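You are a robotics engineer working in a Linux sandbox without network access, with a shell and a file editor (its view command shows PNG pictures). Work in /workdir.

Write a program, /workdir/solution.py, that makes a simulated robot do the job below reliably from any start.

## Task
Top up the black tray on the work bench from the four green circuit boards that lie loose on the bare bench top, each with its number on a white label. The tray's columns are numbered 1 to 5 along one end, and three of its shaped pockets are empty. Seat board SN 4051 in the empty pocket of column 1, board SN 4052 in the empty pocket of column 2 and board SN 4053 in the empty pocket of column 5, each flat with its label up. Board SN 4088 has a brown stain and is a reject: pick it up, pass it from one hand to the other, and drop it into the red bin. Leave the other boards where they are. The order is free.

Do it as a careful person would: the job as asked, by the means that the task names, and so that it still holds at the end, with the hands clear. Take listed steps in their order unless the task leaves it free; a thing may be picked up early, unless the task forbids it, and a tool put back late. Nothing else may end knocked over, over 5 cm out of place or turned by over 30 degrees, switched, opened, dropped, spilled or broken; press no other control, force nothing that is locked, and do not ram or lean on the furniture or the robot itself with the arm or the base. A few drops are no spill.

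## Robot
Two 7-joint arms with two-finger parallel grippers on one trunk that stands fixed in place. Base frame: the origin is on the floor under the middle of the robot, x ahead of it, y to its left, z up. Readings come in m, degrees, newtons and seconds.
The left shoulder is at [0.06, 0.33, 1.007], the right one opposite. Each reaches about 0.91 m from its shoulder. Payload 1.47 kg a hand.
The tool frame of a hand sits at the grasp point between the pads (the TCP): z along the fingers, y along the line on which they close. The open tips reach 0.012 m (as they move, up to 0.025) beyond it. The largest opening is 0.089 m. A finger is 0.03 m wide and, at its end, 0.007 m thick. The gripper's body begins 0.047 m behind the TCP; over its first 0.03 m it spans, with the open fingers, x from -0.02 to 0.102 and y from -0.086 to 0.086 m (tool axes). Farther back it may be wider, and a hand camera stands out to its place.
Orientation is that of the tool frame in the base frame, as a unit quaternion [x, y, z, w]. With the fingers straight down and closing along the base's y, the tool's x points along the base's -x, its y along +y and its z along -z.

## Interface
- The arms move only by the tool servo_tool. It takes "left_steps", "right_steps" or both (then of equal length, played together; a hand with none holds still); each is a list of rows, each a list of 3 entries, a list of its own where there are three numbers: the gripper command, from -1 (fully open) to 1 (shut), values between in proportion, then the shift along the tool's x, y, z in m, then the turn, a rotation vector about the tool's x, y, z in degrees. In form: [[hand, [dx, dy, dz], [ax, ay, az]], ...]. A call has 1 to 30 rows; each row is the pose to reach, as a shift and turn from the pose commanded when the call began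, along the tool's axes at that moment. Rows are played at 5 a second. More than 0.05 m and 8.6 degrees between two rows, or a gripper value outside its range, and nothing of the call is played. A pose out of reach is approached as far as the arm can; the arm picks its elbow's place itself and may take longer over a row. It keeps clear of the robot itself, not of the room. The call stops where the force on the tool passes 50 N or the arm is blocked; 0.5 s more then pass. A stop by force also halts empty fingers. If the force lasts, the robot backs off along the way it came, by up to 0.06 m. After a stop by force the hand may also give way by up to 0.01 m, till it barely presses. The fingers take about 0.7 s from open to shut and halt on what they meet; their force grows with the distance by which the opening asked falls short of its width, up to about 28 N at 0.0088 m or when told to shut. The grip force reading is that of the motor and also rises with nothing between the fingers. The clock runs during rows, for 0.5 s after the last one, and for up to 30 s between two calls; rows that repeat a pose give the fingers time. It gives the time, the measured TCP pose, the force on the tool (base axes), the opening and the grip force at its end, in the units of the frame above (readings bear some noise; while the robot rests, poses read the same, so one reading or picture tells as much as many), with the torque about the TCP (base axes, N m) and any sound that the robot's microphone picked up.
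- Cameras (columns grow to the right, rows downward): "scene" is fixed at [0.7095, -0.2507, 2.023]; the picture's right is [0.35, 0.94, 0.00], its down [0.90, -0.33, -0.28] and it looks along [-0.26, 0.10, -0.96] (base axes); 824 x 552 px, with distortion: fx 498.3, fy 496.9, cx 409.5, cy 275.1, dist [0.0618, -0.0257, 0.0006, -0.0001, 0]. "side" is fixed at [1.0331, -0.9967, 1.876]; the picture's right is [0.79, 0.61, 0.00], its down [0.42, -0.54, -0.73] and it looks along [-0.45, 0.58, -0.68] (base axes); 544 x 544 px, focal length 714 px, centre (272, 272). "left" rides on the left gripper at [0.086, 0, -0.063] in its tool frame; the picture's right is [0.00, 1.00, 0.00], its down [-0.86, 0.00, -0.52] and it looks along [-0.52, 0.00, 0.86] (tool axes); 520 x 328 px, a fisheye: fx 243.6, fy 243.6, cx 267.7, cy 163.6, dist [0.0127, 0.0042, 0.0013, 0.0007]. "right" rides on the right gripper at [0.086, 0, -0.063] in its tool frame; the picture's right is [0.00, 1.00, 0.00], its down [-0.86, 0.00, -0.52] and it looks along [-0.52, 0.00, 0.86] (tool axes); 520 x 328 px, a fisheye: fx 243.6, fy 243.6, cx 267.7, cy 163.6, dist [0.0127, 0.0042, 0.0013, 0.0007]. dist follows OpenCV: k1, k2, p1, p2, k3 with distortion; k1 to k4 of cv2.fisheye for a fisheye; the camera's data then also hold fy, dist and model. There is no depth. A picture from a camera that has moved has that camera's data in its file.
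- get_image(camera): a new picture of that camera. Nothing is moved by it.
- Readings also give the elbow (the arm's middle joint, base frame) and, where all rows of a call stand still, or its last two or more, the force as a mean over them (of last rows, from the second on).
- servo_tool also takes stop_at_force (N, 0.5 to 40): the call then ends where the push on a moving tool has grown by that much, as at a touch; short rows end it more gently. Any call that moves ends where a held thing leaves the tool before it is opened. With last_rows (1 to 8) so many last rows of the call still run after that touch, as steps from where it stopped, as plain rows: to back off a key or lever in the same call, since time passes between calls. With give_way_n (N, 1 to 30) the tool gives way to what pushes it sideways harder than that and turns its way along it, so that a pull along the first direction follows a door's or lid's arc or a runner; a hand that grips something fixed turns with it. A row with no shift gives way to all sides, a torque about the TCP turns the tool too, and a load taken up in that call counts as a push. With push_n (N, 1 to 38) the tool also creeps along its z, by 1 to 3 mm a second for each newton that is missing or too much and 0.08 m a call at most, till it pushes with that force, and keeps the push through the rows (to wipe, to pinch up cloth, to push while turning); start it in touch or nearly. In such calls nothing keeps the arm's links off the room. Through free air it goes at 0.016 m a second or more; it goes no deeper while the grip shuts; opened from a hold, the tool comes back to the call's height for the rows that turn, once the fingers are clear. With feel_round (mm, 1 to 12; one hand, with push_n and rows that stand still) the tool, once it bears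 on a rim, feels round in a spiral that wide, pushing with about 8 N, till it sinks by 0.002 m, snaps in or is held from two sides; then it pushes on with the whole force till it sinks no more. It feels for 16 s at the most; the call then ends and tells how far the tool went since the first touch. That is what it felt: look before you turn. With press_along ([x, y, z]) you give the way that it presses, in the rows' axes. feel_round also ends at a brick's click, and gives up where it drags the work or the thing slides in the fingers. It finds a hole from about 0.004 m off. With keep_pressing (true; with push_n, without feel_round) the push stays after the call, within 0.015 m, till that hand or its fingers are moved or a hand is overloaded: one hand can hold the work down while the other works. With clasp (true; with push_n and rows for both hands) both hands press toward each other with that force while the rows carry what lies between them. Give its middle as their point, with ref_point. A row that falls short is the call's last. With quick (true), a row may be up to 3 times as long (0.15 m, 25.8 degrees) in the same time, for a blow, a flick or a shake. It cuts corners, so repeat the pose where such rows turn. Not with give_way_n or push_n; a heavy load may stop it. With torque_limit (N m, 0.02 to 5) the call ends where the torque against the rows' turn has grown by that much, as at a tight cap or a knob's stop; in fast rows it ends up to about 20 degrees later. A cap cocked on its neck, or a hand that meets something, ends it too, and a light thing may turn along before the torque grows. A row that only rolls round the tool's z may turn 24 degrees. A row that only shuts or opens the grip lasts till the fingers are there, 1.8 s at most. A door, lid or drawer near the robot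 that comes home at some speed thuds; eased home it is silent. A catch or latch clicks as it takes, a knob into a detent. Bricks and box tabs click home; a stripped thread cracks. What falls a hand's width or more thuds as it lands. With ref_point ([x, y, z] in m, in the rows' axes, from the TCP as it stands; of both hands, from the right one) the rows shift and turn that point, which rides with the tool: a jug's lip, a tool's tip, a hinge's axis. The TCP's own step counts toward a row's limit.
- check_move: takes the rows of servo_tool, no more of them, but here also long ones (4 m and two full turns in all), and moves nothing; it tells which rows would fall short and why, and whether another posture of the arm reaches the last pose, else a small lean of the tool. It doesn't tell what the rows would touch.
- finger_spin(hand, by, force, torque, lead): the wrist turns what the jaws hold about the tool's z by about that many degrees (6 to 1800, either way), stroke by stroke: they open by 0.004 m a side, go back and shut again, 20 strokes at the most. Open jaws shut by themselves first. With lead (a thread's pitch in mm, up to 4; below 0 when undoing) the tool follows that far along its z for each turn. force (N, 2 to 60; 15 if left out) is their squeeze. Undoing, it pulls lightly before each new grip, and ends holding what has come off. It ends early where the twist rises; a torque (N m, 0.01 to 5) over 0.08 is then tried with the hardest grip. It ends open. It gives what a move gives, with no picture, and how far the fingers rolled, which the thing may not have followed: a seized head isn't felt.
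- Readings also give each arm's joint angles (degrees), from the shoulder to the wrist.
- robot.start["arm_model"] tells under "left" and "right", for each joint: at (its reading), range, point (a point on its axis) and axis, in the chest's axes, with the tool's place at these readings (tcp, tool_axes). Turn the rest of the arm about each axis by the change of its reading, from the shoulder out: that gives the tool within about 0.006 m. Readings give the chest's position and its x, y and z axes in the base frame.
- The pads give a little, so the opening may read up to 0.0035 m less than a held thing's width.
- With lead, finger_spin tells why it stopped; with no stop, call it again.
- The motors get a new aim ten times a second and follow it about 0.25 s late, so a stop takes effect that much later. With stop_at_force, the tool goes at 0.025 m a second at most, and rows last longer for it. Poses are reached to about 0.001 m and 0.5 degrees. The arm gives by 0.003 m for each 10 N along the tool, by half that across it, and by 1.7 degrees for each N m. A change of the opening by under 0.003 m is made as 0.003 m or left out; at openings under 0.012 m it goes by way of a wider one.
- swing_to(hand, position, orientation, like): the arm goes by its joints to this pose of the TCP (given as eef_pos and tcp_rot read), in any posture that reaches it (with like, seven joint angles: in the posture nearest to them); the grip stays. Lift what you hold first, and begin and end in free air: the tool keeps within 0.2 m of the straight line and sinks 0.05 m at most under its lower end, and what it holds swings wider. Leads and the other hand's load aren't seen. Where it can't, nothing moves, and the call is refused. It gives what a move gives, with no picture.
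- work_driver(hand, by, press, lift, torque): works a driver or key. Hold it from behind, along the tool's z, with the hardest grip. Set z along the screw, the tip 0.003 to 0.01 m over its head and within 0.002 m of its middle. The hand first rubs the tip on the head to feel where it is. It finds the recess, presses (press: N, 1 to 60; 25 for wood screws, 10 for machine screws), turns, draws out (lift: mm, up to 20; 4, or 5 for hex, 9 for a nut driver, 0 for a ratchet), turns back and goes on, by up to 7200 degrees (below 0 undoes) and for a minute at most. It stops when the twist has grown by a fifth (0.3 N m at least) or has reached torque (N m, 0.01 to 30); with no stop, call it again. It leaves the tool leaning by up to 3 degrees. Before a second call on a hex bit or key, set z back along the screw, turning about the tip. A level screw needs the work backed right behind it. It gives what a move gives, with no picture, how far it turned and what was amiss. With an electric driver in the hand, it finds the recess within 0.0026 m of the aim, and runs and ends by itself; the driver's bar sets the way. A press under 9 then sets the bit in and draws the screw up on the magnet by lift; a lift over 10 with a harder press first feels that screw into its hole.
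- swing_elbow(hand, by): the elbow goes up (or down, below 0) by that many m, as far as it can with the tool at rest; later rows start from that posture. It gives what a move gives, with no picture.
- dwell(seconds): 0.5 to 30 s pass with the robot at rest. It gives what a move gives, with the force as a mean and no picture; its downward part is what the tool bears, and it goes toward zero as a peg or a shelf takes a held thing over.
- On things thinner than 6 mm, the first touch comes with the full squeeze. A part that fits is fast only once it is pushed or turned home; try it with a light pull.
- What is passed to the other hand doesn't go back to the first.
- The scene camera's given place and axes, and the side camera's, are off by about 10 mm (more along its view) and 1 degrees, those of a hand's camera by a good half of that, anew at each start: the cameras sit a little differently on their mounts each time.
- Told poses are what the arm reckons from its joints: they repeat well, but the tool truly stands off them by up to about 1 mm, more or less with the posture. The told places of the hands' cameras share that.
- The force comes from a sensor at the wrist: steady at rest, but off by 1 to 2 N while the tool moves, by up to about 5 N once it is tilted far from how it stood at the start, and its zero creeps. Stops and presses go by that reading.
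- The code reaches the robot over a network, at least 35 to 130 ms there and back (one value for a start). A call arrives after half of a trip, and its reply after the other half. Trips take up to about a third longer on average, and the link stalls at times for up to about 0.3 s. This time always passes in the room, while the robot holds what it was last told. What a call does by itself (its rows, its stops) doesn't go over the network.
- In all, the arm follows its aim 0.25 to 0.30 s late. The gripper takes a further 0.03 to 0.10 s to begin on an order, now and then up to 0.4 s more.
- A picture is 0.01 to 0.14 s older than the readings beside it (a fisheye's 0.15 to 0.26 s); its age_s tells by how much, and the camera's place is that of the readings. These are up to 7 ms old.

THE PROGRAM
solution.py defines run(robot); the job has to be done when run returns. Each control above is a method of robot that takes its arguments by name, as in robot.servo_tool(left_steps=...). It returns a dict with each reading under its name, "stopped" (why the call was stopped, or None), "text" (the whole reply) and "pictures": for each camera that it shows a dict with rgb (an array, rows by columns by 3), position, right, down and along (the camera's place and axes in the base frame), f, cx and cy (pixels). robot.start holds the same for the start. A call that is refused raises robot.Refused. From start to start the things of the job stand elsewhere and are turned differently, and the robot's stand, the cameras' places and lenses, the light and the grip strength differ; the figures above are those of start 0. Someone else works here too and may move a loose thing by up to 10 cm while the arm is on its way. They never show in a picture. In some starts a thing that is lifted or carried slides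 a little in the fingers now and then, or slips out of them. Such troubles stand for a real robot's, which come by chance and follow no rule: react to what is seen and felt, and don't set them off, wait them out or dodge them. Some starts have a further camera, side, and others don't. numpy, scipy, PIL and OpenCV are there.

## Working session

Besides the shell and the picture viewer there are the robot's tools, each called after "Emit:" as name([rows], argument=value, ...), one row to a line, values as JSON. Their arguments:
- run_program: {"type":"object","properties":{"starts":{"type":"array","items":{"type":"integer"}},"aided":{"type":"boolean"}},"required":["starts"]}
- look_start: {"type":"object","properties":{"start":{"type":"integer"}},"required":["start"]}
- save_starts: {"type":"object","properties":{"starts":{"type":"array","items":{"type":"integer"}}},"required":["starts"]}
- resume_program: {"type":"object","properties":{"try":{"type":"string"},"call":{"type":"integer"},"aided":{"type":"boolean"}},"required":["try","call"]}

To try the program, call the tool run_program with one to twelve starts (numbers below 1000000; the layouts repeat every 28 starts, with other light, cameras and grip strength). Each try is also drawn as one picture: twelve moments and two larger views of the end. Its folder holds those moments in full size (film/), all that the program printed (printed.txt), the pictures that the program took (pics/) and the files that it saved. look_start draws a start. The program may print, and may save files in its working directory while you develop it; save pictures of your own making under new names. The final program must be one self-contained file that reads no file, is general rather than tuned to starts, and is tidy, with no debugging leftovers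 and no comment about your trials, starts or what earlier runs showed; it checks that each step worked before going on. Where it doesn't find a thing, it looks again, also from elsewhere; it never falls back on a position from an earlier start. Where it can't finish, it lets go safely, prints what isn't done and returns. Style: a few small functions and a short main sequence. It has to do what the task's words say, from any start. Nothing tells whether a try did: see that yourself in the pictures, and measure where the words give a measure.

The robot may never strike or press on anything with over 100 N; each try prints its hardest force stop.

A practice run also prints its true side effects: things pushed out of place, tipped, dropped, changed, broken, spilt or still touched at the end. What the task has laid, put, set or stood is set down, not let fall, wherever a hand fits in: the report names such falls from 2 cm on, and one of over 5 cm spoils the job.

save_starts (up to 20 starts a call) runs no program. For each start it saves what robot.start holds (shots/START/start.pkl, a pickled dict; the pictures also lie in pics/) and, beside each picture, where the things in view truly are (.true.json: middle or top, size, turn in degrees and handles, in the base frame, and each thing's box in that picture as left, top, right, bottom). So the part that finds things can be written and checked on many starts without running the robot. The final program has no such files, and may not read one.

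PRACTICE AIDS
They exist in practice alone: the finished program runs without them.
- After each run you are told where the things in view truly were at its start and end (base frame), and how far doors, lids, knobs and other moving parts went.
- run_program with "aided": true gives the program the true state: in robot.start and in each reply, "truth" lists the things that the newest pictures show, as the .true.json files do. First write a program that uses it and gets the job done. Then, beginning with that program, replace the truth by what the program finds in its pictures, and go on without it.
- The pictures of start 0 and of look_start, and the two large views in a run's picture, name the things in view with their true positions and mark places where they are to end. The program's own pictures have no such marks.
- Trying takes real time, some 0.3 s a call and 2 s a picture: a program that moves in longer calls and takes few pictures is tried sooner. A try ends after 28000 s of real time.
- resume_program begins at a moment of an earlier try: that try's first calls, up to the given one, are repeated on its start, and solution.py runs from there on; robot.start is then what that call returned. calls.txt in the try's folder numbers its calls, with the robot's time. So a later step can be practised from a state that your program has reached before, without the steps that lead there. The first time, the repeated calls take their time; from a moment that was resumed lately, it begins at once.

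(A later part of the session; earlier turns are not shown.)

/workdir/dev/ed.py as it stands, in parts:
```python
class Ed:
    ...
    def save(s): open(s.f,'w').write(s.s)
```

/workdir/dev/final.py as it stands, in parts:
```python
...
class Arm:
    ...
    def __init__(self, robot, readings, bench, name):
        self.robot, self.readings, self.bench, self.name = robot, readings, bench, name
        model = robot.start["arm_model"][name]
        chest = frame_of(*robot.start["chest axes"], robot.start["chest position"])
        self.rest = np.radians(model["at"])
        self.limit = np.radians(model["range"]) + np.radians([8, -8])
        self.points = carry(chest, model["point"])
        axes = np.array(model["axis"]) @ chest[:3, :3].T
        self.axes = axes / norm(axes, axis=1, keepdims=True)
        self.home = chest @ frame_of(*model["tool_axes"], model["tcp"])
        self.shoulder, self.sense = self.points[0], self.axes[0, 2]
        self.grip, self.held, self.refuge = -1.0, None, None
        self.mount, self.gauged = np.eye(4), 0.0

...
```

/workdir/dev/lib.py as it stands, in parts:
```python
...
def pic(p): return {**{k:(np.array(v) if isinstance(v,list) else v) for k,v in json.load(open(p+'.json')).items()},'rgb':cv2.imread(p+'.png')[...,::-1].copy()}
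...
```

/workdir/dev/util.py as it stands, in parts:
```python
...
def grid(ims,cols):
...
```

Emit:
run_program(starts=[438,440,441,442,443,444,445,446])

```text
start 438: the program ran to its end; ended at 663 s after 352 calls; force stops 0; side effects: none; picture: runs/044_start438/film.png
truly, at the start (base frame, m): circuit board middle [0.505, 0.478, 0.887], turned 80.0 degrees; rework bin middle [0.51, -0.437, 0.91], turned -180.0 degrees; circuit board middle [0.605, 0.177, 0.887], turned -176.0 degrees; station tray pocket B1 top [0.66, 0.01, 0.911], turned -90.0 degrees; circuit board middle [0.499, 0.339, 0.887], turned -159.0 degrees; station tray pocket B2 top [0.66, -0.063, 0.911], turned -90.0 degrees; circuit board middle [0.744, -0.462, 0.887], turned 2.0 degrees; station tray pocket A5 top [0.548, -0.284, 0.911], turned -90.0 degrees; circuit board middle [0.548, -0.21, 0.918], turned -90.0 degrees; circuit board middle [0.548, -0.137, 0.918], turned -91.0 degrees; circuit board middle [0.548, 0.011, 0.918], turned -90.0 degrees; circuit board middle [0.548, -0.063, 0.918], turned -91.0 degrees
truly, at the end (base frame, m): circuit board middle [0.485, -0.431, 0.891], turned -78.0 degrees; rework bin middle [0.51, -0.437, 0.91], turned 180.0 degrees; circuit board middle [0.662, 0.011, 0.918], turned -90.0 degrees; station tray pocket B1 top [0.66, 0.01, 0.911], turned -90.0 degrees; circuit board middle [0.661, -0.064, 0.918], turned -90.0 degrees; station tray pocket B2 top [0.66, -0.063, 0.911], turned -90.0 degrees; circuit board middle [0.547, -0.284, 0.918], turned -89.0 degrees; station tray pocket A5 top [0.548, -0.284, 0.911], turned -90.0 degrees
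truly, parts that move: green start button slides from 0 (shut) to 4 (open) mm: -0 at the start, -0 to -0 on the way, -0 at the end; white near button slides from 0 (shut) to 4 (open) mm: -0 at the start, -0 to -0 on the way, -0 at the end; black far button slides from 0 (shut) to 4 (open) mm: -0 at the start, -0 to -0 on the way, -0 at the end; drive switch turns from 0 (shut) to 90 (open) degrees: 0 at the start, 0 to 0 on the way, 0 at the end; clamp switch turns from 0 (shut) to 90 (open) degrees: 0 at the start, 0 to 0 on the way, 0 at the end; red stop button slides from 0 (shut) to 7 (open) mm: 0 at the start, 0 to 0 on the way, 0 at the end; tester power switch turns from 0 (shut) to 90 (open) degrees: 0 at the start, 0 to 0 on the way, 0 at the end; test probes slides from 0 (shut) to 3 (open) mm: -0 at the start, -0 to -0 on the way, -0 at the end
Setback: the board is not where it was expected
Setback: the board is not where it was expected
Setback: the board slipped out of the left hand
Setback: the board slipped out of the left hand

start 440: the program ran to its end; ended at 460 s after 269 calls; force stops 0; side effects: none; picture: runs/044_start440/film.png
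truly, at the start (base frame, m): circuit board middle [0.147, 0.544, 0.887], turned -47.0 degrees; rework bin middle [0.607, 0.044, 0.91], turned -135.0 degrees; circuit board middle [0.23, 0.644, 0.887], turned 26.0 degrees; station tray pocket B1 top [0.396, 0.465, 0.911], turned -45.0 degrees; circuit board middle [0.165, 0.421, 0.887], turned -24.0 degrees; station tray pocket B2 top [0.448, 0.413, 0.911], turned -45.0 degrees; circuit board middle [0.899, 0.279, 0.887], turned 25.0 degrees; station tray pocket A5 top [0.525, 0.178, 0.911], turned -45.0 degrees; green start button middle [0.18, 0.803, 0.961], slid to -0.0 (shut 0.0, open 0.004); tester power switch middle [0.309, 0.677, 0.966], turned to 0.0 degrees (shut 0.0, open 90.0); yellow read button middle [0.052, 1.073, 0.914], slid to -0.0 (shut 0.0, open 0.004); tester lid middle [0.435, 0.93, 1.096], turned to 100.0 degrees (shut 0.0, open 100.0); white near button middle [0.689, -0.061, 0.904], slid to -0.0 (shut 0.0, open 0.004); black far button middle [0.724, -0.096, 0.904], slid to -0.0 (shut 0.0, open 0.004)
truly, at the end (base frame, m): circuit board middle [0.589, 0.035, 0.891], turned -24.0 degrees; rework bin middle [0.606, 0.044, 0.91], turned -135.0 degrees; circuit board middle [0.395, 0.465, 0.918], turned -44.0 degrees; station tray pocket B1 top [0.396, 0.465, 0.911], turned -45.0 degrees; circuit board middle [0.449, 0.412, 0.918], turned -46.0 degrees; station tray pocket B2 top [0.448, 0.413, 0.911], turned -45.0 degrees; circuit board middle [0.525, 0.177, 0.918], turned -44.0 degrees; station tray pocket A5 top [0.525, 0.178, 0.911], turned -45.0 degrees
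truly, parts that move: green start button slides from 0 (shut) to 4 (open) mm: -0 at the start, -0 to -0 on the way, -0 at the end; tester power switch turns from 0 (shut) to 90 (open) degrees: 0 at the start, 0 to 0 on the way, 0 at the end; yellow read button slides from 0 (shut) to 4 (open) mm: -0 at the start, -0 to -0 on the way, -0 at the end; tester lid turns from 0 (shut) to 100 (open) degrees: 100 at the start, 100 to 100 on the way, 100 at the end; white near button slides from 0 (shut) to 4 (open) mm: -0 at the start, -0 to -0 on the way, -0 at the end; black far button slides from 0 (shut) to 4 (open) mm: -0 at the start, -0 to -0 on the way, -0 at the end; test probes slides from 0 (shut) to 3 (open) mm: -0 at the start, -0 to -0 on the way, -0 at the end; drive switch turns from 0 (shut) to 90 (open) degrees: 0 at the start, 0 to 0 on the way, 0 at the end
Setback: the board is not where it was expected
Setback: board SN 4052 does not lie flat in its pocket

start 441: the program ran to its end; ended at 344 s after 196 calls; force stops 0; side effects: none; picture: runs/044_start441/film.png
truly, at the start (base frame, m): circuit board middle [0.557, 0.587, 0.887], turned -8.0 degrees; rework bin middle [0.523, -0.382, 0.91], turned -139.0 degrees; circuit board middle [0.596, 0.358, 0.887], turned 176.0 degrees; station tray pocket B1 top [0.61, 0.124, 0.911], turned -90.0 degrees; circuit board middle [0.434, 0.264, 0.887], turned 164.0 degrees; station tray pocket B2 top [0.61, 0.05, 0.911], turned -90.0 degrees; circuit board middle [0.774, -0.312, 0.887], turned 129.0 degrees; station tray pocket A5 top [0.498, -0.17, 0.911], turned -90.0 degrees; circuit board middle [0.498, -0.096, 0.918], turned -90.0 degrees; circuit board middle [0.498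, -0.023, 0.918], turned -91.0 degrees; circuit board middle [0.498, 0.051, 0.918], turned -91.0 degrees; circuit board middle [0.61, -0.096, 0.918], turned -90.0 degrees; circuit board middle [0.498, 0.124, 0.918], turned -90.0 degrees; circuit board middle [0.61, -0.024, 0.918], turned -90.0 degrees; circuit board middle [0.61, -0.17, 0.918], turned -89.0 degrees; station tray middle [0.66, -0.023, 0.917], turned -90.0 degrees
truly, at the end (base frame, m): circuit board middle [0.503, -0.393, 0.891], turned -39.0 degrees; rework bin middle [0.522, -0.383, 0.91], turned -138.0 degrees; circuit board middle [0.61, 0.124, 0.918], turned -90.0 degrees; station tray pocket B1 top [0.61, 0.124, 0.911], turned -90.0 degrees; circuit board middle [0.611, 0.05, 0.918], turned -90.0 degrees; station tray pocket B2 top [0.61, 0.05, 0.911], turned -90.0 degrees; circuit board middle [0.497, -0.171, 0.918], turned -90.0 degrees; station tray pocket A5 top [0.498, -0.17, 0.911], turned -90.0 degrees
truly, parts that move: white near button slides from 0 (shut) to 4 (open) mm: -0 at the start, -0 to -0 on the way, -0 at the end; black far button slides from 0 (shut) to 4 (open) mm: -0 at the start, -0 to -0 on the way, -0 at the end; drive switch turns from 0 (shut) to 90 (open) degrees: 0 at the start, 0 to 0 on the way, 0 at the end; clamp switch turns from 0 (shut) to 90 (open) degrees: 0 at the start, 0 to 0 on the way, 0 at the end; red stop button slides from 0 (shut) to 7 (open) mm: 0 at the start, 0 to 0 on the way, 0 at the end; tester power switch turns from 0 (shut) to 90 (open) degrees: 0 at the start, 0 to 0 on the way, 0 at the end; green start button slides from 0 (shut) to 4 (open) mm: -0 at the start, -0 to -0 on the way, -0 at the end; red air valve turns from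 0 (shut) to 90 (open) degrees: 0 at the start, 0 to 0 on the way, 0 at the end

start 442: the program ran to its end; ended at 592 s after 314 calls; force stops 0; side effects: none; picture: runs/044_start442/film.png
truly, at the start (base frame, m): circuit board middle [0.432, 0.337, 0.887], turned 38.0 degrees; rework bin middle [0.479, -0.447, 0.91], turned -1.0 degrees; circuit board middle [0.557, 0.194, 0.887], turned 13.0 degrees; station tray pocket B1 top [0.61, -0.009, 0.911], turned -90.0 degrees; circuit board middle [0.434, 0.142, 0.887], turned -82.0 degrees; station tray pocket B2 top [0.61, -0.083, 0.911], turned -90.0 degrees; circuit board middle [0.78, -0.565, 0.887], turned -40.0 degrees; station tray pocket A5 top [0.498, -0.303, 0.911], turned -90.0 degrees; circuit board middle [0.498, -0.229, 0.918], turned -90.0 degrees; circuit board middle [0.498, -0.156, 0.918], turned -91.0 degrees; circuit board middle [0.498, -0.082, 0.918], turned -91.0 degrees; circuit board middle [0.498, -0.009, 0.918], turned -90.0 degrees; circuit board middle [0.61, -0.229, 0.918], turned -90.0 degrees; circuit board middle [0.61, -0.157, 0.918], turned -90.0 degrees; circuit board middle [0.61, -0.303, 0.918], turned -89.0 degrees
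truly, at the end (base frame, m): circuit board middle [0.453, -0.44, 0.891], turned -82.0 degrees; rework bin middle [0.478, -0.447, 0.91], turned -1.0 degrees; circuit board middle [0.611, -0.01, 0.918], turned -90.0 degrees; station tray pocket B1 top [0.61, -0.009, 0.911], turned -90.0 degrees; circuit board middle [0.61, -0.083, 0.918], turned -90.0 degrees; station tray pocket B2 top [0.61, -0.083, 0.911], turned -90.0 degrees; circuit board middle [0.496, -0.303, 0.918], turned -90.0 degrees; station tray pocket A5 top [0.498, -0.303, 0.911], turned -90.0 degrees
truly, parts that move: green start button slides from 0 (shut) to 4 (open) mm: -0 at the start, -0 to -0 on the way, -0 at the end; tester power switch turns from 0 (shut) to 90 (open) degrees: 0 at the start, 0 to 0 on the way, 0 at the end; white near button slides from 0 (shut) to 4 (open) mm: -0 at the start, -0 to -0 on the way, -0 at the end; black far button slides from 0 (shut) to 4 (open) mm: -0 at the start, -0 to -0 on the way, -0 at the end; red stop button slides from 0 (shut) to 7 (open) mm: 0 at the start, 0 to 0 on the way, 0 at the end; drive switch turns from 0 (shut) to 90 (open) degrees: 0 at the start, 0 to 0 on the way, 0 at the end; clamp switch turns from 0 (shut) to 90 (open) degrees: 0 at the start, 0 to 0 on the way, 0 at the end; test probes slides from 0 (shut) to 3 (open) mm: -0 at the start, -0 to -0 on the way, -0 at the end
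Setback: the board slipped out of the right hand
Setback: the board is not where it was expected
Setback: the board slipped out of the right hand

start 443: the program ran to its end; ended at 386 s after 213 calls; force stops 0; side effects: none; picture: runs/044_start443/film.png
truly, at the start (base frame, m): circuit board middle [0.47, 0.4, 0.887], turned 122.0 degrees; rework bin middle [0.515, -0.405, 0.91], turned 177.0 degrees; circuit board middle [0.644, 0.266, 0.887], turned -169.0 degrees; station tray pocket B1 top [0.66, 0.071, 0.911], turned -90.0 degrees; circuit board middle [0.54, 0.22, 0.887], turned -110.0 degrees; station tray pocket B2 top [0.66, -0.003, 0.911], turned -90.0 degrees; circuit board middle [0.796, -0.408, 0.887], turned 24.0 degrees; station tray pocket A5 top [0.548, -0.223, 0.911], turned -90.0 degrees; circuit board middle [0.548, -0.149, 0.918], turned -90.0 degrees; circuit board middle [0.548, -0.076, 0.918], turned -91.0 degrees; circuit board middle [0.548, 0.071, 0.918], turned -90.0 degrees; circuit board middle [0.548, -0.002, 0.918], turned -91.0 degrees; circuit board middle [0.66, -0.223, 0.918], turned -89.0 degrees; circuit board middle [0.66, -0.149, 0.918], turned -90.0 degrees; circuit board middle [0.66, -0.077, 0.918], turned -90.0 degrees
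truly, at the end (base frame, m): circuit board middle [0.49, -0.41, 0.891], turned -88.0 degrees; rework bin middle [0.515, -0.405, 0.91], turned 177.0 degrees; circuit board middle [0.661, 0.071, 0.918], turned -91.0 degrees; station tray pocket B1 top [0.66, 0.071, 0.911], turned -90.0 degrees; circuit board middle [0.659, -0.003, 0.918], turned -90.0 degrees; station tray pocket B2 top [0.66, -0.003, 0.911], turned -90.0 degrees; circuit board middle [0.548, -0.223, 0.918], turned -90.0 degrees; station tray pocket A5 top [0.548, -0.223, 0.911], turned -90.0 degrees
truly, parts that move: green start button slides from 0 (shut) to 4 (open) mm: -0 at the start, -0 to -0 on the way, -0 at the end; white near button slides from 0 (shut) to 4 (open) mm: -0 at the start, -0 to -0 on the way, -0 at the end; black far button slides from 0 (shut) to 4 (open) mm: -0 at the start, -0 to -0 on the way, -0 at the end; red stop button slides from 0 (shut) to 7 (open) mm: 0 at the start, 0 to 0 on the way, 0 at the end; drive switch turns from 0 (shut) to 90 (open) degrees: 0 at the start, 0 to 0 on the way, 0 at the end; clamp switch turns from 0 (shut) to 90 (open) degrees: 0 at the start, 0 to 0 on the way, 0 at the end; tester power switch turns from 0 (shut) to 90 (open) degrees: 0 at the start, 0 to 0 on the way, 0 at the end

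start 444: the program ran to its end; ended at 486 s after 276 calls; force stops 0; side effects: none; picture: runs/044_start444/film.png
truly, at the start (base frame, m): circuit board middle [0.446, 0.47, 0.887], turned 122.0 degrees; rework bin middle [0.445, -0.403, 0.91], turned 24.0 degrees; circuit board middle [0.574, 0.373, 0.887], turned 124.0 degrees; station tray pocket B1 top [0.61, 0.096, 0.914], turned -90.0 degrees; circuit board middle [0.514, 0.214, 0.887], turned 99.0 degrees; station tray pocket B2 top [0.61, 0.023, 0.913], turned -90.0 degrees; circuit board middle [0.739, -0.427, 0.887], turned 110.0 degrees; station tray pocket A5 top [0.498, -0.198, 0.911], turned -90.0 degrees; circuit board middle [0.498, 0.096, 0.92], turned -90.0 degrees; circuit board middle [0.498, 0.023, 0.92], turned -91.0 degrees; circuit board middle [0.498, -0.05, 0.919], turned -91.0 degrees; circuit board middle [0.498, -0.124, 0.919], turned -90.0 degrees; tester power switch middle [0.697, 0.21, 0.966], turned to 0.0 degrees (shut 0.0, open 90.0); circuit board middle [0.61, -0.051, 0.919], turned -90.0 degrees; circuit board middle [0.61, -0.197, 0.918], turned -89.0 degrees; circuit board middle [0.61, -0.123, 0.919], turned -90.0 degrees
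truly, at the end (base frame, m): circuit board middle [0.419, -0.41, 0.891], turned -56.0 degrees; rework bin middle [0.445, -0.403, 0.91], turned 24.0 degrees; circuit board middle [0.612, 0.097, 0.92], turned -91.0 degrees; station tray pocket B1 top [0.61, 0.096, 0.914], turned -90.0 degrees; circuit board middle [0.609, 0.024, 0.92], turned -90.0 degrees; station tray pocket B2 top [0.61, 0.023, 0.913], turned -90.0 degrees; circuit board middle [0.499, -0.197, 0.918], turned -91.0 degrees; station tray pocket A5 top [0.498, -0.198, 0.911], turned -90.0 degrees
truly, parts that move: tester power switch turns from 0 (shut) to 90 (open) degrees: 0 at the start, 0 to 0 on the way, 0 at the end; white near button slides from 0 (shut) to 4 (open) mm: -0 at the start, -0 to -0 on the way, -0 at the end; black far button slides from 0 (shut) to 4 (open) mm: -0 at the start, -0 to -0 on the way, -0 at the end; red stop button slides from 0 (shut) to 7 (open) mm: 0 at the start, 0 to 0 on the way, 0 at the end; drive switch turns from 0 (shut) to 90 (open) degrees: 0 at the start, 0 to 0 on the way, 0 at the end; clamp switch turns from 0 (shut) to 90 (open) degrees: 0 at the start, 0 to 0 on the way, 0 at the end; green start button slides from 0 (shut) to 4 (open) mm: -0 at the start, -0 to -0 on the way, -0 at the end; test probes slides from 0 (shut) to 3 (open) mm: -0 at the start, -0 to -0 on the way, -0 at the end
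Setback: the board slipped out of the right hand
Setback: the board slipped out of the left hand

start 445: the program ran to its end; ended at 360 s after 212 calls; force stops 0; side effects: none; picture: runs/044_start445/film.png
truly, at the start (base frame, m): circuit board middle [0.632, 0.438, 0.887], turned 11.0 degrees; rework bin middle [0.508, -0.486, 0.91], turned -171.0 degrees; circuit board middle [0.519, 0.171, 0.887], turned -128.0 degrees; station tray pocket B1 top [0.61, 0.041, 0.914], turned -90.0 degrees; circuit board middle [0.417, 0.172, 0.887], turned 1.0 degrees; station tray pocket B2 top [0.61, -0.033, 0.913], turned -90.0 degrees; circuit board middle [0.671, -0.523, 0.887], turned -83.0 degrees; station tray pocket A5 top [0.498, -0.253, 0.911], turned -90.0 degrees; circuit board middle [0.498, 0.041, 0.92], turned -90.0 degrees; circuit board middle [0.498, -0.033, 0.92], turned -91.0 degrees; circuit board middle [0.498, -0.179, 0.919], turned -90.0 degrees; circuit board middle [0.498, -0.106, 0.919], turned -91.0 degrees; tester power switch middle [0.697, 0.16, 0.966], turned to 0.0 degrees (shut 0.0, open 90.0); circuit board middle [0.61, -0.179, 0.919], turned -90.0 degrees; circuit board middle [0.61, -0.107, 0.919], turned -90.0 degrees; circuit board middle [0.61, -0.253, 0.918], turned -89.0 degrees
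truly, at the end (base frame, m): circuit board middle [0.497, -0.486, 0.891], turned -51.0 degrees; rework bin middle [0.507, -0.486, 0.91], turned -171.0 degrees; circuit board middle [0.609, 0.043, 0.92], turned -90.0 degrees; station tray pocket B1 top [0.61, 0.041, 0.914], turned -90.0 degrees; circuit board middle [0.609, -0.031, 0.92], turned -90.0 degrees; station tray pocket B2 top [0.61, -0.033, 0.913], turned -90.0 degrees; circuit board middle [0.498, -0.253, 0.918], turned -90.0 degrees; station tray pocket A5 top [0.498, -0.253, 0.911], turned -90.0 degrees
truly, parts that move: tester power switch turns from 0 (shut) to 90 (open) degrees: 0 at the start, 0 to 0 on the way, 0 at the end; green start button slides from 0 (shut) to 4 (open) mm: -0 at the start, -0 to -0 on the way, -0 at the end; white near button slides from 0 (shut) to 4 (open) mm: -0 at the start, -0 to -0 on the way, -0 at the end; black far button slides from 0 (shut) to 4 (open) mm: -0 at the start, -0 to -0 on the way, -0 at the end; red stop button slides from 0 (shut) to 7 (open) mm: 0 at the start, 0 to 0 on the way, 0 at the end; drive switch turns from 0 (shut) to 90 (open) degrees: 0 at the start, 0 to 0 on the way, 0 at the end; clamp switch turns from 0 (shut) to 90 (open) degrees: 0 at the start, 0 to 0 on the way, 0 at the end; test probes slides from 0 (shut) to 3 (open) mm: -0 at the start, -0 to -0 on the way, -0 at the end
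Setback: the board is not where it was expected

start 446: the program ran to its end; ended at 337 s after 188 calls; force stops 0; side effects: none; picture: runs/044_start446/film.png
truly, at the start (base frame, m): circuit board middle [0.491, 0.499, 0.887], turned 31.0 degrees; rework bin middle [0.46, -0.399, 0.91], turned 180.0 degrees; circuit board middle [0.563, 0.287, 0.887], turned -167.0 degrees; station tray pocket B1 top [0.61, 0.048, 0.911], turned -90.0 degrees; circuit board middle [0.446, 0.276, 0.887], turned -41.0 degrees; station tray pocket B2 top [0.61, -0.026, 0.911], turned -90.0 degrees; circuit board middle [0.774, -0.467, 0.887], turned 101.0 degrees; station tray pocket A5 top [0.498, -0.246, 0.911], turned -90.0 degrees; circuit board middle [0.498, 0.048, 0.918], turned -90.0 degrees; circuit board middle [0.498, -0.025, 0.918], turned -91.0 degrees; circuit board middle [0.498, -0.099, 0.918], turned -91.0 degrees; circuit board middle [0.498, -0.172, 0.918], turned -90.0 degrees; tester power switch middle [0.697, 0.26, 0.966], turned to 0.0 degrees (shut 0.0, open 90.0)
truly, at the end (base frame, m): circuit board middle [0.441, -0.394, 0.891], turned -68.0 degrees; rework bin middle [0.459, -0.399, 0.91], turned 180.0 degrees; circuit board middle [0.609, 0.049, 0.918], turned -90.0 degrees; station tray pocket B1 top [0.61, 0.048, 0.911], turned -90.0 degrees; circuit board middle [0.61, -0.026, 0.918], turned -91.0 degrees; station tray pocket B2 top [0.61, -0.026, 0.911], turned -90.0 degrees; circuit board middle [0.498, -0.248, 0.918], turned -90.0 degrees; station tray pocket A5 top [0.498, -0.246, 0.911], turned -90.0 degrees
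truly, parts that move: tester power switch turns from 0 (shut) to 90 (open) degrees: 0 at the start, 0 to 0 on the way, 0 at the end; black far button slides from 0 (shut) to 4 (open) mm: -0 at the start, -0 to -0 on the way, -0 at the end; white near button slides from 0 (shut) to 4 (open) mm: -0 at the start, -0 to -0 on the way, -0 at the end; red stop button slides from 0 (shut) to 7 (open) mm: 0 at the start, 0 to 0 on the way, 0 at the end; drive switch turns from 0 (shut) to 90 (open) degrees: 0 at the start, 0 to 0 on the way, 0 at the end; clamp switch turns from 0 (shut) to 90 (open) degrees: 0 at the start, 0 to 0 on the way, 0 at the end; red air valve turns from 0 (shut) to 90 (open) degrees: 0 at the start, 0 to 0 on the way, 0 at the end; green start button slides from 0 (shut) to 4 (open) mm: -0 at the start, -0 to -0 on the way, -0 at the end
```

Emit:
run_program(starts=[447,448,449,450,451,452,453,454])

```text
start 447: the program ran to its end; ended at 598 s after 335 calls; force stops 0; side effects: none; picture: runs/045_start447/film.png
truly, at the start (base frame, m): circuit board middle [0.471, 0.398, 0.887], turned 115.0 degrees; rework bin middle [0.495, -0.458, 0.91], turned -177.0 degrees; circuit board middle [0.623, 0.242, 0.887], turned 161.0 degrees; station tray pocket B1 top [0.66, -0.017, 0.911], turned -90.0 degrees; circuit board middle [0.488, 0.27, 0.887], turned 15.0 degrees; station tray pocket B2 top [0.66, -0.091, 0.911], turned -90.0 degrees; circuit board middle [0.83, -0.504, 0.887], turned -104.0 degrees; station tray pocket A5 top [0.548, -0.311, 0.911], turned -90.0 degrees; circuit board middle [0.548, -0.237, 0.918], turned -90.0 degrees; circuit board middle [0.548, -0.164, 0.918], turned -91.0 degrees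; circuit board middle [0.548, -0.09, 0.918], turned -91.0 degrees; circuit board middle [0.548, -0.017, 0.918], turned -90.0 degrees; circuit board middle [0.66, -0.237, 0.918], turned -90.0 degrees; circuit board middle [0.66, -0.165, 0.918], turned -90.0 degrees; circuit board middle [0.66, -0.311, 0.918], turned -89.0 degrees
truly, at the end (base frame, m): circuit board middle [0.515, -0.457, 0.891], turned 107.0 degrees; rework bin middle [0.495, -0.458, 0.91], turned -177.0 degrees; circuit board middle [0.661, -0.017, 0.918], turned -90.0 degrees; station tray pocket B1 top [0.66, -0.017, 0.911], turned -90.0 degrees; circuit board middle [0.661, -0.091, 0.918], turned -90.0 degrees; station tray pocket B2 top [0.66, -0.091, 0.911], turned -90.0 degrees; circuit board middle [0.549, -0.312, 0.918], turned -90.0 degrees; station tray pocket A5 top [0.548, -0.311, 0.911], turned -90.0 degrees
truly, parts that move: green start button slides from 0 (shut) to 4 (open) mm: -0 at the start, -0 to -0 on the way, -0 at the end; white near button slides from 0 (shut) to 4 (open) mm: -0 at the start, -0 to -0 on the way, -0 at the end; black far button slides from 0 (shut) to 4 (open) mm: -0 at the start, -0 to -0 on the way, -0 at the end; red stop button slides from 0 (shut) to 7 (open) mm: 0 at the start, 0 to 0 on the way, 0 at the end; drive switch turns from 0 (shut) to 90 (open) degrees: 0 at the start, 0 to 0 on the way, 0 at the end; clamp switch turns from 0 (shut) to 90 (open) degrees: 0 at the start, 0 to 0 on the way, 0 at the end; tester power switch turns from 0 (shut) to 90 (open) degrees: 0 at the start, 0 to 0 on the way, 0 at the end; tester lid turns from 0 (shut) to 100 (open) degrees: 100 at the start, 100 to 100 on the way, 100 at the end
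Setback: the board slipped out of the right hand
Setback: the board slipped out of the left hand

start 448: the program ran to its end; ended at 386 s after 209 calls; force stops 0; side effects: none; picture: runs/045_start448/film.png
truly, at the start (base frame, m): circuit board middle [0.469, 0.354, 0.887], turned 158.0 degrees; rework bin middle [0.46, -0.452, 0.91], turned 180.0 degrees; circuit board middle [0.533, 0.225, 0.887], turned -175.0 degrees; station tray pocket B1 top [0.61, -0.005, 0.911], turned -90.0 degrees; circuit board middle [0.43, 0.122, 0.887], turned 83.0 degrees; station tray pocket B2 top [0.61, -0.079, 0.911], turned -90.0 degrees; circuit board middle [0.742, -0.493, 0.887], turned -159.0 degrees; station tray pocket A5 top [0.498, -0.299, 0.911], turned -90.0 degrees; circuit board middle [0.498, -0.005, 0.918], turned -90.0 degrees; circuit board middle [0.498, -0.078, 0.918], turned -91.0 degrees; circuit board middle [0.498, -0.225, 0.918], turned -90.0 degrees; circuit board middle [0.498, -0.152, 0.918], turned -91.0 degrees; tester power switch middle [0.697, 0.21, 0.966], turned to 0.0 degrees (shut 0.0, open 90.0); circuit board middle [0.61, -0.225, 0.918], turned -90.0 degrees; circuit board middle [0.61, -0.153, 0.918], turned -90.0 degrees; circuit board middle [0.61, -0.299, 0.918], turned -89.0 degrees
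truly, at the end (base frame, m): circuit board middle [0.43, -0.45, 0.891], turned -92.0 degrees; rework bin middle [0.46, -0.452, 0.91], turned 180.0 degrees; circuit board middle [0.611, -0.005, 0.918], turned -91.0 degrees; station tray pocket B1 top [0.61, -0.005, 0.911], turned -90.0 degrees; circuit board middle [0.61, -0.077, 0.918], turned -90.0 degrees; station tray pocket B2 top [0.61, -0.079, 0.911], turned -90.0 degrees; circuit board middle [0.497, -0.3, 0.918], turned -90.0 degrees; station tray pocket A5 top [0.498, -0.299, 0.911], turned -90.0 degrees
truly, parts that move: tester power switch turns from 0 (shut) to 90 (open) degrees: 0 at the start, 0 to 0 on the way, 0 at the end; green start button slides from 0 (shut) to 4 (open) mm: -0 at the start, -0 to -0 on the way, -0 at the end; white near button slides from 0 (shut) to 4 (open) mm: -0 at the start, -0 to -0 on the way, -0 at the end; black far button slides from 0 (shut) to 4 (open) mm: -0 at the start, -0 to -0 on the way, -0 at the end; red stop button slides from 0 (shut) to 7 (open) mm: 0 at the start, 0 to 0 on the way, 0 at the end; drive switch turns from 0 (shut) to 90 (open) degrees: 0 at the start, 0 to 0 on the way, 0 at the end; clamp switch turns from 0 (shut) to 90 (open) degrees: 0 at the start, 0 to 0 on the way, 0 at the end; red air valve turns from 0 (shut) to 90 (open) degrees: 0 at the start, 0 to 0 on the way, 0 at the end

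start 449: the program ran to its end; ended at 440 s after 239 calls; force stops 0; side effects: none; picture: runs/045_start449/film.png
truly, at the start (base frame, m): circuit board middle [0.404, 0.585, 0.887], turned -14.0 degrees; rework bin middle [0.443, -0.363, 0.91], turned 91.0 degrees; circuit board middle [0.585, 0.224, 0.887], turned -157.0 degrees; station tray pocket B1 top [0.631, 0.087, 0.911], turned -90.0 degrees; circuit board middle [0.615, 0.356, 0.887], turned -34.0 degrees; station tray pocket B2 top [0.631, 0.013, 0.911], turned -90.0 degrees; circuit board middle [0.74, -0.466, 0.887], turned -95.0 degrees; station tray pocket A5 top [0.519, -0.207, 0.911], turned -90.0 degrees; circuit board middle [0.519, 0.087, 0.918], turned -90.0 degrees; circuit board middle [0.519, 0.014, 0.918], turned -91.0 degrees; circuit board middle [0.519, -0.133, 0.918], turned -90.0 degrees; circuit board middle [0.519, -0.06, 0.918], turned -91.0 degrees; tester power switch middle [0.697, 0.26, 0.966], turned to 0.0 degrees (shut 0.0, open 90.0); circuit board middle [0.631, -0.133, 0.918], turned -90.0 degrees; circuit board middle [0.631, -0.061, 0.918], turned -90.0 degrees; circuit board middle [0.631, -0.207, 0.918], turned -89.0 degrees
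truly, at the end (base frame, m): circuit board middle [0.439, -0.381, 0.891], turned -9.0 degrees; rework bin middle [0.443, -0.363, 0.91], turned 91.0 degrees; circuit board middle [0.632, 0.086, 0.918], turned -90.0 degrees; station tray pocket B1 top [0.631, 0.087, 0.911], turned -90.0 degrees; circuit board middle [0.631, 0.012, 0.918], turned -90.0 degrees; station tray pocket B2 top [0.631, 0.013, 0.911], turned -90.0 degrees; circuit board middle [0.52, -0.207, 0.918], turned -90.0 degrees; station tray pocket A5 top [0.519, -0.207, 0.911], turned -90.0 degrees
truly, parts that move: tester power switch turns from 0 (shut) to 90 (open) degrees: 0 at the start, 0 to 0 on the way, 0 at the end; white near button slides from 0 (shut) to 4 (open) mm: -0 at the start, -0 to -0 on the way, -0 at the end; black far button slides from 0 (shut) to 4 (open) mm: -0 at the start, -0 to -0 on the way, -0 at the end; drive switch turns from 0 (shut) to 90 (open) degrees: 0 at the start, 0 to 0 on the way, 0 at the end; clamp switch turns from 0 (shut) to 90 (open) degrees: 0 at the start, 0 to 0 on the way, 0 at the end; red stop button slides from 0 (shut) to 7 (open) mm: 0 at the start, 0 to 0 on the way, 0 at the end; green start button slides from 0 (shut) to 4 (open) mm: -0 at the start, -0 to -0 on the way, -0 at the end; red air valve turns from 0 (shut) to 90 (open) degrees: 0 at the start, 0 to 0 on the way, 0 at the end

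start 450: the program ran to its end; ended at 390 s after 224 calls; force stops 0; side effects: none; picture: runs/045_start450/film.png
truly, at the start (base frame, m): circuit board middle [0.585, 0.378, 0.887], turned 35.0 degrees; rework bin middle [0.46, -0.395, 0.91], turned 180.0 degrees; circuit board middle [0.564, 0.246, 0.887], turned 156.0 degrees; station tray pocket B1 top [0.61, 0.052, 0.911], turned -90.0 degrees; circuit board middle [0.429, 0.388, 0.887], turned -29.0 degrees; station tray pocket B2 top [0.61, -0.022, 0.911], turned -90.0 degrees; circuit board middle [0.792, -0.492, 0.887], turned 144.0 degrees; station tray pocket A5 top [0.498, -0.242, 0.911], turned -90.0 degrees; circuit board middle [0.498, 0.052, 0.918], turned -90.0 degrees; circuit board middle [0.498, -0.168, 0.918], turned -90.0 degrees; circuit board middle [0.498, -0.095, 0.918], turned -91.0 degrees; circuit board middle [0.498, -0.021, 0.918], turned -91.0 degrees; circuit board middle [0.61, -0.168, 0.918], turned -90.0 degrees; circuit board middle [0.61, -0.096, 0.918], turned -90.0 degrees; circuit board middle [0.61, -0.242, 0.918], turned -89.0 degrees; tester power switch middle [0.697, 0.26, 0.966], turned to 0.0 degrees (shut 0.0, open 90.0)
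truly, at the end (base frame, m): circuit board middle [0.438, -0.404, 0.891], turned -87.0 degrees; rework bin middle [0.46, -0.395, 0.91], turned 180.0 degrees; circuit board middle [0.61, 0.052, 0.918], turned -90.0 degrees; station tray pocket B1 top [0.61, 0.052, 0.911], turned -90.0 degrees; circuit board middle [0.61, -0.022, 0.918], turned -90.0 degrees; station tray pocket B2 top [0.61, -0.022, 0.911], turned -90.0 degrees; circuit board middle [0.498, -0.244, 0.918], turned -90.0 degrees; station tray pocket A5 top [0.498, -0.242, 0.911], turned -90.0 degrees
truly, parts that move: tester power switch turns from 0 (shut) to 90 (open) degrees: 0 at the start, 0 to 0 on the way, 0 at the end; green start button slides from 0 (shut) to 4 (open) mm: -0 at the start, -0 to -0 on the way, -0 at the end; white near button slides from 0 (shut) to 4 (open) mm: -0 at the start, -0 to -0 on the way, -0 at the end; black far button slides from 0 (shut) to 4 (open) mm: -0 at the start, -0 to -0 on the way, -0 at the end; drive switch turns from 0 (shut) to 90 (open) degrees: 0 at the start, 0 to 0 on the way, 0 at the end; clamp switch turns from 0 (shut) to 90 (open) degrees: 0 at the start, 0 to 0 on the way, 0 at the end; red stop button slides from 0 (shut) to 7 (open) mm: 0 at the start, 0 to 0 on the way, 0 at the end; red air valve turns from 0 (shut) to 90 (open) degrees: 0 at the start, 0 to 0 on the way, 0 at the end
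Setback: the board is not where it was expected

start 451: the program ran to its end; ended at 379 s after 224 calls; force stops 0; side effects: none; picture: runs/045_start451/film.png
truly, at the start (base frame, m): circuit board middle [0.486, 0.56, 0.887], turned 73.0 degrees; rework bin middle [0.46, -0.402, 0.91], turned -122.0 degrees; circuit board middle [0.577, 0.366, 0.887], turned 98.0 degrees; station tray pocket B1 top [0.61, 0.082, 0.911], turned -90.0 degrees; circuit board middle [0.586, 0.23, 0.887], turned -129.0 degrees; station tray pocket B2 top [0.61, 0.008, 0.911], turned -90.0 degrees; circuit board middle [0.669, -0.43, 0.887], turned 5.0 degrees; station tray pocket A5 top [0.498, -0.212, 0.911], turned -90.0 degrees; circuit board middle [0.498, 0.082, 0.918], turned -90.0 degrees; circuit board middle [0.498, -0.138, 0.918], turned -90.0 degrees; circuit board middle [0.498, -0.065, 0.918], turned -91.0 degrees; circuit board middle [0.498, 0.009, 0.918], turned -91.0 degrees; circuit board middle [0.61, -0.138, 0.918], turned -90.0 degrees; circuit board middle [0.61, -0.066, 0.918], turned -90.0 degrees; circuit board middle [0.61, -0.212, 0.918], turned -89.0 degrees; tester power switch middle [0.697, 0.21, 0.966], turned to 0.0 degrees (shut 0.0, open 90.0)
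truly, at the end (base frame, m): circuit board middle [0.441, -0.419, 0.891], turned -21.0 degrees; rework bin middle [0.46, -0.403, 0.91], turned -122.0 degrees; circuit board middle [0.611, 0.082, 0.918], turned -90.0 degrees; station tray pocket B1 top [0.61, 0.082, 0.911], turned -90.0 degrees; circuit board middle [0.612, 0.007, 0.918], turned -90.0 degrees; station tray pocket B2 top [0.61, 0.008, 0.911], turned -90.0 degrees; circuit board middle [0.498, -0.211, 0.918], turned -90.0 degrees; station tray pocket A5 top [0.498, -0.212, 0.911], turned -90.0 degrees
truly, parts that move: tester power switch turns from 0 (shut) to 90 (open) degrees: 0 at the start, 0 to 0 on the way, 0 at the end; green start button slides from 0 (shut) to 4 (open) mm: -0 at the start, -0 to -0 on the way, -0 at the end; white near button slides from 0 (shut) to 4 (open) mm: -0 at the start, -0 to -0 on the way, -0 at the end; drive switch turns from 0 (shut) to 90 (open) degrees: 0 at the start, 0 to 0 on the way, 0 at the end; black far button slides from 0 (shut) to 4 (open) mm: -0 at the start, -0 to -0 on the way, -0 at the end; clamp switch turns from 0 (shut) to 90 (open) degrees: 0 at the start, 0 to 0 on the way, 0 at the end; red stop button slides from 0 (shut) to 7 (open) mm: 0 at the start, 0 to 0 on the way, 0 at the end; test probes slides from 0 (shut) to 3 (open) mm: -0 at the start, -0 to -0 on the way, -0 at the end

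start 452: the program ran to its end; ended at 409 s after 223 calls; force stops 0; side effects: none; picture: runs/045_start452/film.png
truly, at the start (base frame, m): circuit board middle [0.59, 0.502, 0.887], turned 115.0 degrees; rework bin middle [0.51, -0.407, 0.91], turned 180.0 degrees; circuit board middle [0.618, 0.39, 0.887], turned -75.0 degrees; station tray pocket B1 top [0.66, 0.04, 0.911], turned -90.0 degrees; circuit board middle [0.569, 0.179, 0.887], turned -52.0 degrees; station tray pocket B2 top [0.66, -0.034, 0.911], turned -90.0 degrees; circuit board middle [0.704, -0.391, 0.887], turned 24.0 degrees; station tray pocket A5 top [0.548, -0.254, 0.911], turned -90.0 degrees; circuit board middle [0.548, 0.04, 0.918], turned -90.0 degrees; circuit board middle [0.548, -0.033, 0.918], turned -91.0 degrees; circuit board middle [0.548, -0.107, 0.918], turned -91.0 degrees; circuit board middle [0.548, -0.18, 0.918], turned -90.0 degrees; circuit board middle [0.66, -0.108, 0.918], turned -90.0 degrees; circuit board middle [0.66, -0.18, 0.918], turned -90.0 degrees
truly, at the end (base frame, m): circuit board middle [0.48, -0.411, 0.891], turned -89.0 degrees; rework bin middle [0.51, -0.407, 0.91], turned 180.0 degrees; circuit board middle [0.661, 0.04, 0.918], turned -90.0 degrees; station tray pocket B1 top [0.66, 0.04, 0.911], turned -90.0 degrees; circuit board middle [0.661, -0.034, 0.918], turned -90.0 degrees; station tray pocket B2 top [0.66, -0.034, 0.911], turned -90.0 degrees; circuit board middle [0.548, -0.253, 0.918], turned -90.0 degrees; station tray pocket A5 top [0.548, -0.254, 0.911], turned -90.0 degrees
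truly, parts that move: green start button slides from 0 (shut) to 4 (open) mm: -0 at the start, -0 to -0 on the way, -0 at the end; white near button slides from 0 (shut) to 4 (open) mm: -0 at the start, -0 to -0 on the way, -0 at the end; black far button slides from 0 (shut) to 4 (open) mm: -0 at the start, -0 to -0 on the way, -0 at the end; drive switch turns from 0 (shut) to 90 (open) degrees: 0 at the start, 0 to 0 on the way, 0 at the end; clamp switch turns from 0 (shut) to 90 (open) degrees: 0 at the start, 0 to 0 on the way, 0 at the end; red stop button slides from 0 (shut) to 7 (open) mm: 0 at the start, 0 to 0 on the way, 0 at the end; tester power switch turns from 0 (shut) to 90 (open) degrees: 0 at the start, 0 to 0 on the way, 0 at the end; test probes slides from 0 (shut) to 3 (open) mm: -0 at the start, -0 to -0 on the way, -0 at the end
Setback: the board is not where it was expected

start 453: the program ran to its end; ended at 481 s after 271 calls; force stops 0; side effects: none; picture: runs/045_start453/film.png
truly, at the start (base frame, m): circuit board middle [0.44, 0.235, 0.887], turned -170.0 degrees; rework bin middle [0.39, -0.448, 0.91], turned 14.0 degrees; circuit board middle [0.47, 0.356, 0.887], turned 84.0 degrees; station tray pocket B1 top [0.565, -0.002, 0.911], turned -89.0 degrees; circuit board middle [0.548, 0.167, 0.887], turned -49.0 degrees; station tray pocket B2 top [0.566, -0.076, 0.911], turned -89.0 degrees; circuit board middle [0.708, -0.459, 0.887], turned 35.0 degrees; station tray pocket A5 top [0.458, -0.298, 0.911], turned -89.0 degrees; circuit board middle [0.454, -0.15, 0.918], turned -90.0 degrees; circuit board middle [0.456, -0.223, 0.918], turned -89.0 degrees; circuit board middle [0.453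, -0.077, 0.918], turned -90.0 degrees; circuit board middle [0.453, -0.003, 0.918], turned -89.0 degrees; circuit board middle [0.567, -0.15, 0.918], turned -89.0 degrees; circuit board middle [0.568, -0.222, 0.918], turned -89.0 degrees; circuit board middle [0.569, -0.295, 0.918], turned -89.0 degrees; station tray middle [0.617, -0.149, 0.917], turned -89.0 degrees
truly, at the end (base frame, m): circuit board middle [0.363, -0.454, 0.891], turned -77.0 degrees; rework bin middle [0.39, -0.448, 0.91], turned 14.0 degrees; circuit board middle [0.565, -0.003, 0.918], turned -89.0 degrees; station tray pocket B1 top [0.565, -0.002, 0.911], turned -89.0 degrees; circuit board middle [0.567, -0.076, 0.918], turned -89.0 degrees; station tray pocket B2 top [0.566, -0.076, 0.911], turned -89.0 degrees; circuit board middle [0.457, -0.298, 0.918], turned -90.0 degrees; station tray pocket A5 top [0.458, -0.298, 0.911], turned -89.0 degrees; black far button middle [0.394, -0.63, 0.904], slid to -0.0 (shut 0.0, open 0.004); white near button middle [0.394, -0.58, 0.904], slid to -0.0 (shut 0.0, open 0.004); red stop button middle [0.405, -0.745, 0.918], slid to 0.0 (shut 0.0, open 0.007)
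truly, parts that move: green start button slides from 0 (shut) to 4 (open) mm: -0 at the start, -0 to -0 on the way, -0 at the end; tester power switch turns from 0 (shut) to 90 (open) degrees: 0 at the start, 0 to 0 on the way, 0 at the end; white near button slides from 0 (shut) to 4 (open) mm: -0 at the start, -0 to -0 on the way, -0 at the end; drive switch turns from 0 (shut) to 90 (open) degrees: 0 at the start, 0 to 0 on the way, 0 at the end; black far button slides from 0 (shut) to 4 (open) mm: -0 at the start, -0 to -0 on the way, -0 at the end; clamp switch turns from 0 (shut) to 90 (open) degrees: 0 at the start, 0 to 0 on the way, 0 at the end; red stop button slides from 0 (shut) to 7 (open) mm: 0 at the start, 0 to 0 on the way, 0 at the end; test probes slides from 0 (shut) to 3 (open) mm: -0 at the start, -0 to -0 on the way, -0 at the end
Setback: the board is not where it was expected

start 454: the program ran to its end; ended at 417 s after 235 calls; force stops 0; side effects: none; picture: runs/045_start454/film.png
truly, at the start (base frame, m): circuit board middle [0.44, 0.111, 0.887], turned 11.0 degrees; rework bin middle [0.46, -0.485, 0.91], turned 180.0 degrees; circuit board middle [0.536, 0.264, 0.887], turned -96.0 degrees; station tray pocket B1 top [0.61, -0.038, 0.911], turned -90.0 degrees; circuit board middle [0.584, 0.164, 0.887], turned 138.0 degrees; station tray pocket B2 top [0.61, -0.112, 0.911], turned -90.0 degrees; circuit board middle [0.685, -0.571, 0.887], turned 167.0 degrees; station tray pocket A5 top [0.498, -0.332, 0.911], turned -90.0 degrees; circuit board middle [0.498, -0.038, 0.918], turned -90.0 degrees; circuit board middle [0.498, -0.111, 0.918], turned -91.0 degrees; circuit board middle [0.498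, -0.258, 0.918], turned -90.0 degrees; circuit board middle [0.498, -0.185, 0.918], turned -91.0 degrees; tester power switch middle [0.697, 0.16, 0.966], turned to 0.0 degrees (shut 0.0, open 90.0); circuit board middle [0.61, -0.186, 0.918], turned -90.0 degrees; circuit board middle [0.722, -0.038, 0.918], turned -90.0 degrees; circuit board middle [0.61, -0.258, 0.918], turned -90.0 degrees
truly, at the end (base frame, m): circuit board middle [0.437, -0.486, 0.891], turned -82.0 degrees; rework bin middle [0.459, -0.485, 0.91], turned 180.0 degrees; circuit board middle [0.611, -0.038, 0.918], turned -90.0 degrees; station tray pocket B1 top [0.61, -0.038, 0.911], turned -90.0 degrees; circuit board middle [0.61, -0.112, 0.918], turned -90.0 degrees; station tray pocket B2 top [0.61, -0.112, 0.911], turned -90.0 degrees; circuit board middle [0.498, -0.334, 0.918], turned -90.0 degrees; station tray pocket A5 top [0.498, -0.332, 0.911], turned -90.0 degrees
truly, parts that move: tester power switch turns from 0 (shut) to 90 (open) degrees: 0 at the start, 0 to 0 on the way, 0 at the end; green start button slides from 0 (shut) to 4 (open) mm: -0 at the start, -0 to -0 on the way, -0 at the end; white near button slides from 0 (shut) to 4 (open) mm: -0 at the start, -0 to -0 on the way, -0 at the end; black far button slides from 0 (shut) to 4 (open) mm: -0 at the start, -0 to -0 on the way, -0 at the end; drive switch turns from 0 (shut) to 90 (open) degrees: 0 at the start, 0 to 0 on the way, 0 at the end; clamp switch turns from 0 (shut) to 90 (open) degrees: 0 at the start, 0 to 0 on the way, 0 at the end; red stop button slides from 0 (shut) to 7 (open) mm: 0 at the start, 0 to 0 on the way, 0 at the end; test probes slides from 0 (shut) to 3 (open) mm: -0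 at the start, -0 to -0 on the way, -0 at the end
```

```bash
cd /workdir/dev; python - <<'EOF'
from lib import *
import glob,os
ims=[]
for run in ('044_start438','044_start442','044_start444','045_start447'):
    R=f'/workdir/runs/{run}/pics/'
    ns=sorted(os.path.basename(p)[:-4] for p in glob.glob(R+'*.png'))
    if run.endswith('442'):
        k=[i for i,n in enumerate(ns) if pic(R+n)['position'][1]<-.3 and n.endswith('right') and abs(pic(R+n)['position'][0]-.48)<.15]
    print(run,' '.join(n.replace('_right','R').replace('_left','L').replace('_scene','S') for n in ns[4:]))
    for n in ns[-5:]:
        im=pic(R+n)['rgb']; im=cv2.resize(im,(286,180),interpolation=cv2.INTER_AREA); cv2.putText(im,run[-3:]+' '+n,(5,15),0,.5,(255,255,0),2); ims.append(im)
save('g',grid(ims,5))
EOF
cd ../runs; cat 04[45]_start*/printed.txt | sort | uniq -c; grep -l slipped 04[45]_start*/printed.txt | wc -l; grep -l "not where" 04[45]_start*/printed.txt | wc -l; cd ..; cmp solution.py dev/final.py && cmp solution.py runs/045_start454/solution.py && echo final-is-tested
```

```text
044_start438 007L 014R 015S 021R 034L 041L 049L 053L 062L 064L 082R 086R 093R 100R 104R 108R 110R 120R 130L 136L 143L 147L 155S 160R 169L 175L 182L 186L 195S 200R 209L 216L 222L 227L 235L 238L 254R 264L 268L 274L 279L 287S 292R 301L 306L 312L 317L 326S 332R 344L 349L 355L 360L 368L 380R 383R 395R
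044_start442 007L 014R 015S 022R 034L 040L 057R 062R 073S 080R 091L 098L 113R 117R 123R 125R 138R 150L 157L 164L 168L 171L 173L 190R 203L 212R 218R 223S 228R 231R 236R 242R 247R 256S 262R 265R 271R 277R 282R 285R 287R 296R 301R 307L 313L 319L 323L 333L 343R 347R 358R
044_start444 007L 014R 015S 022R 035L 042L 050L 055L 062L 065L 076L 080L 088R 094R 101R 106R 115S 122R 126R 133R 140R 145R 148R 150R 153R 155R 165R 169R 177L 183L 190L 194L 202S 207R 217L 223L 230L 234L 239L 241L 243L 246L 255L 260L 263L 268L 275L 279L 289L 299R 303R 315R
045_start447 007L 014R 015S 021R 026R 034R 041R 046R 057S 066R 070R 077R 085R 094R 101R 108R 112R 117R 119R 129R 134R 145L 151L 158L 168L 174L 181L 185L 191L 193L 209R 220L 225L 232L 236L 247S 252R 263L 268L 281R 285R 292R 294R 306R 316L 319L 325L 331L 335L 345L 357R 364R 379R
      1 Setback: board SN 4052 does not lie flat in its pocket
      8 Setback: the board is not where it was expected
      4 Setback: the board slipped out of the left hand
      4 Setback: the board slipped out of the right hand
4
7
final-is-tested
```

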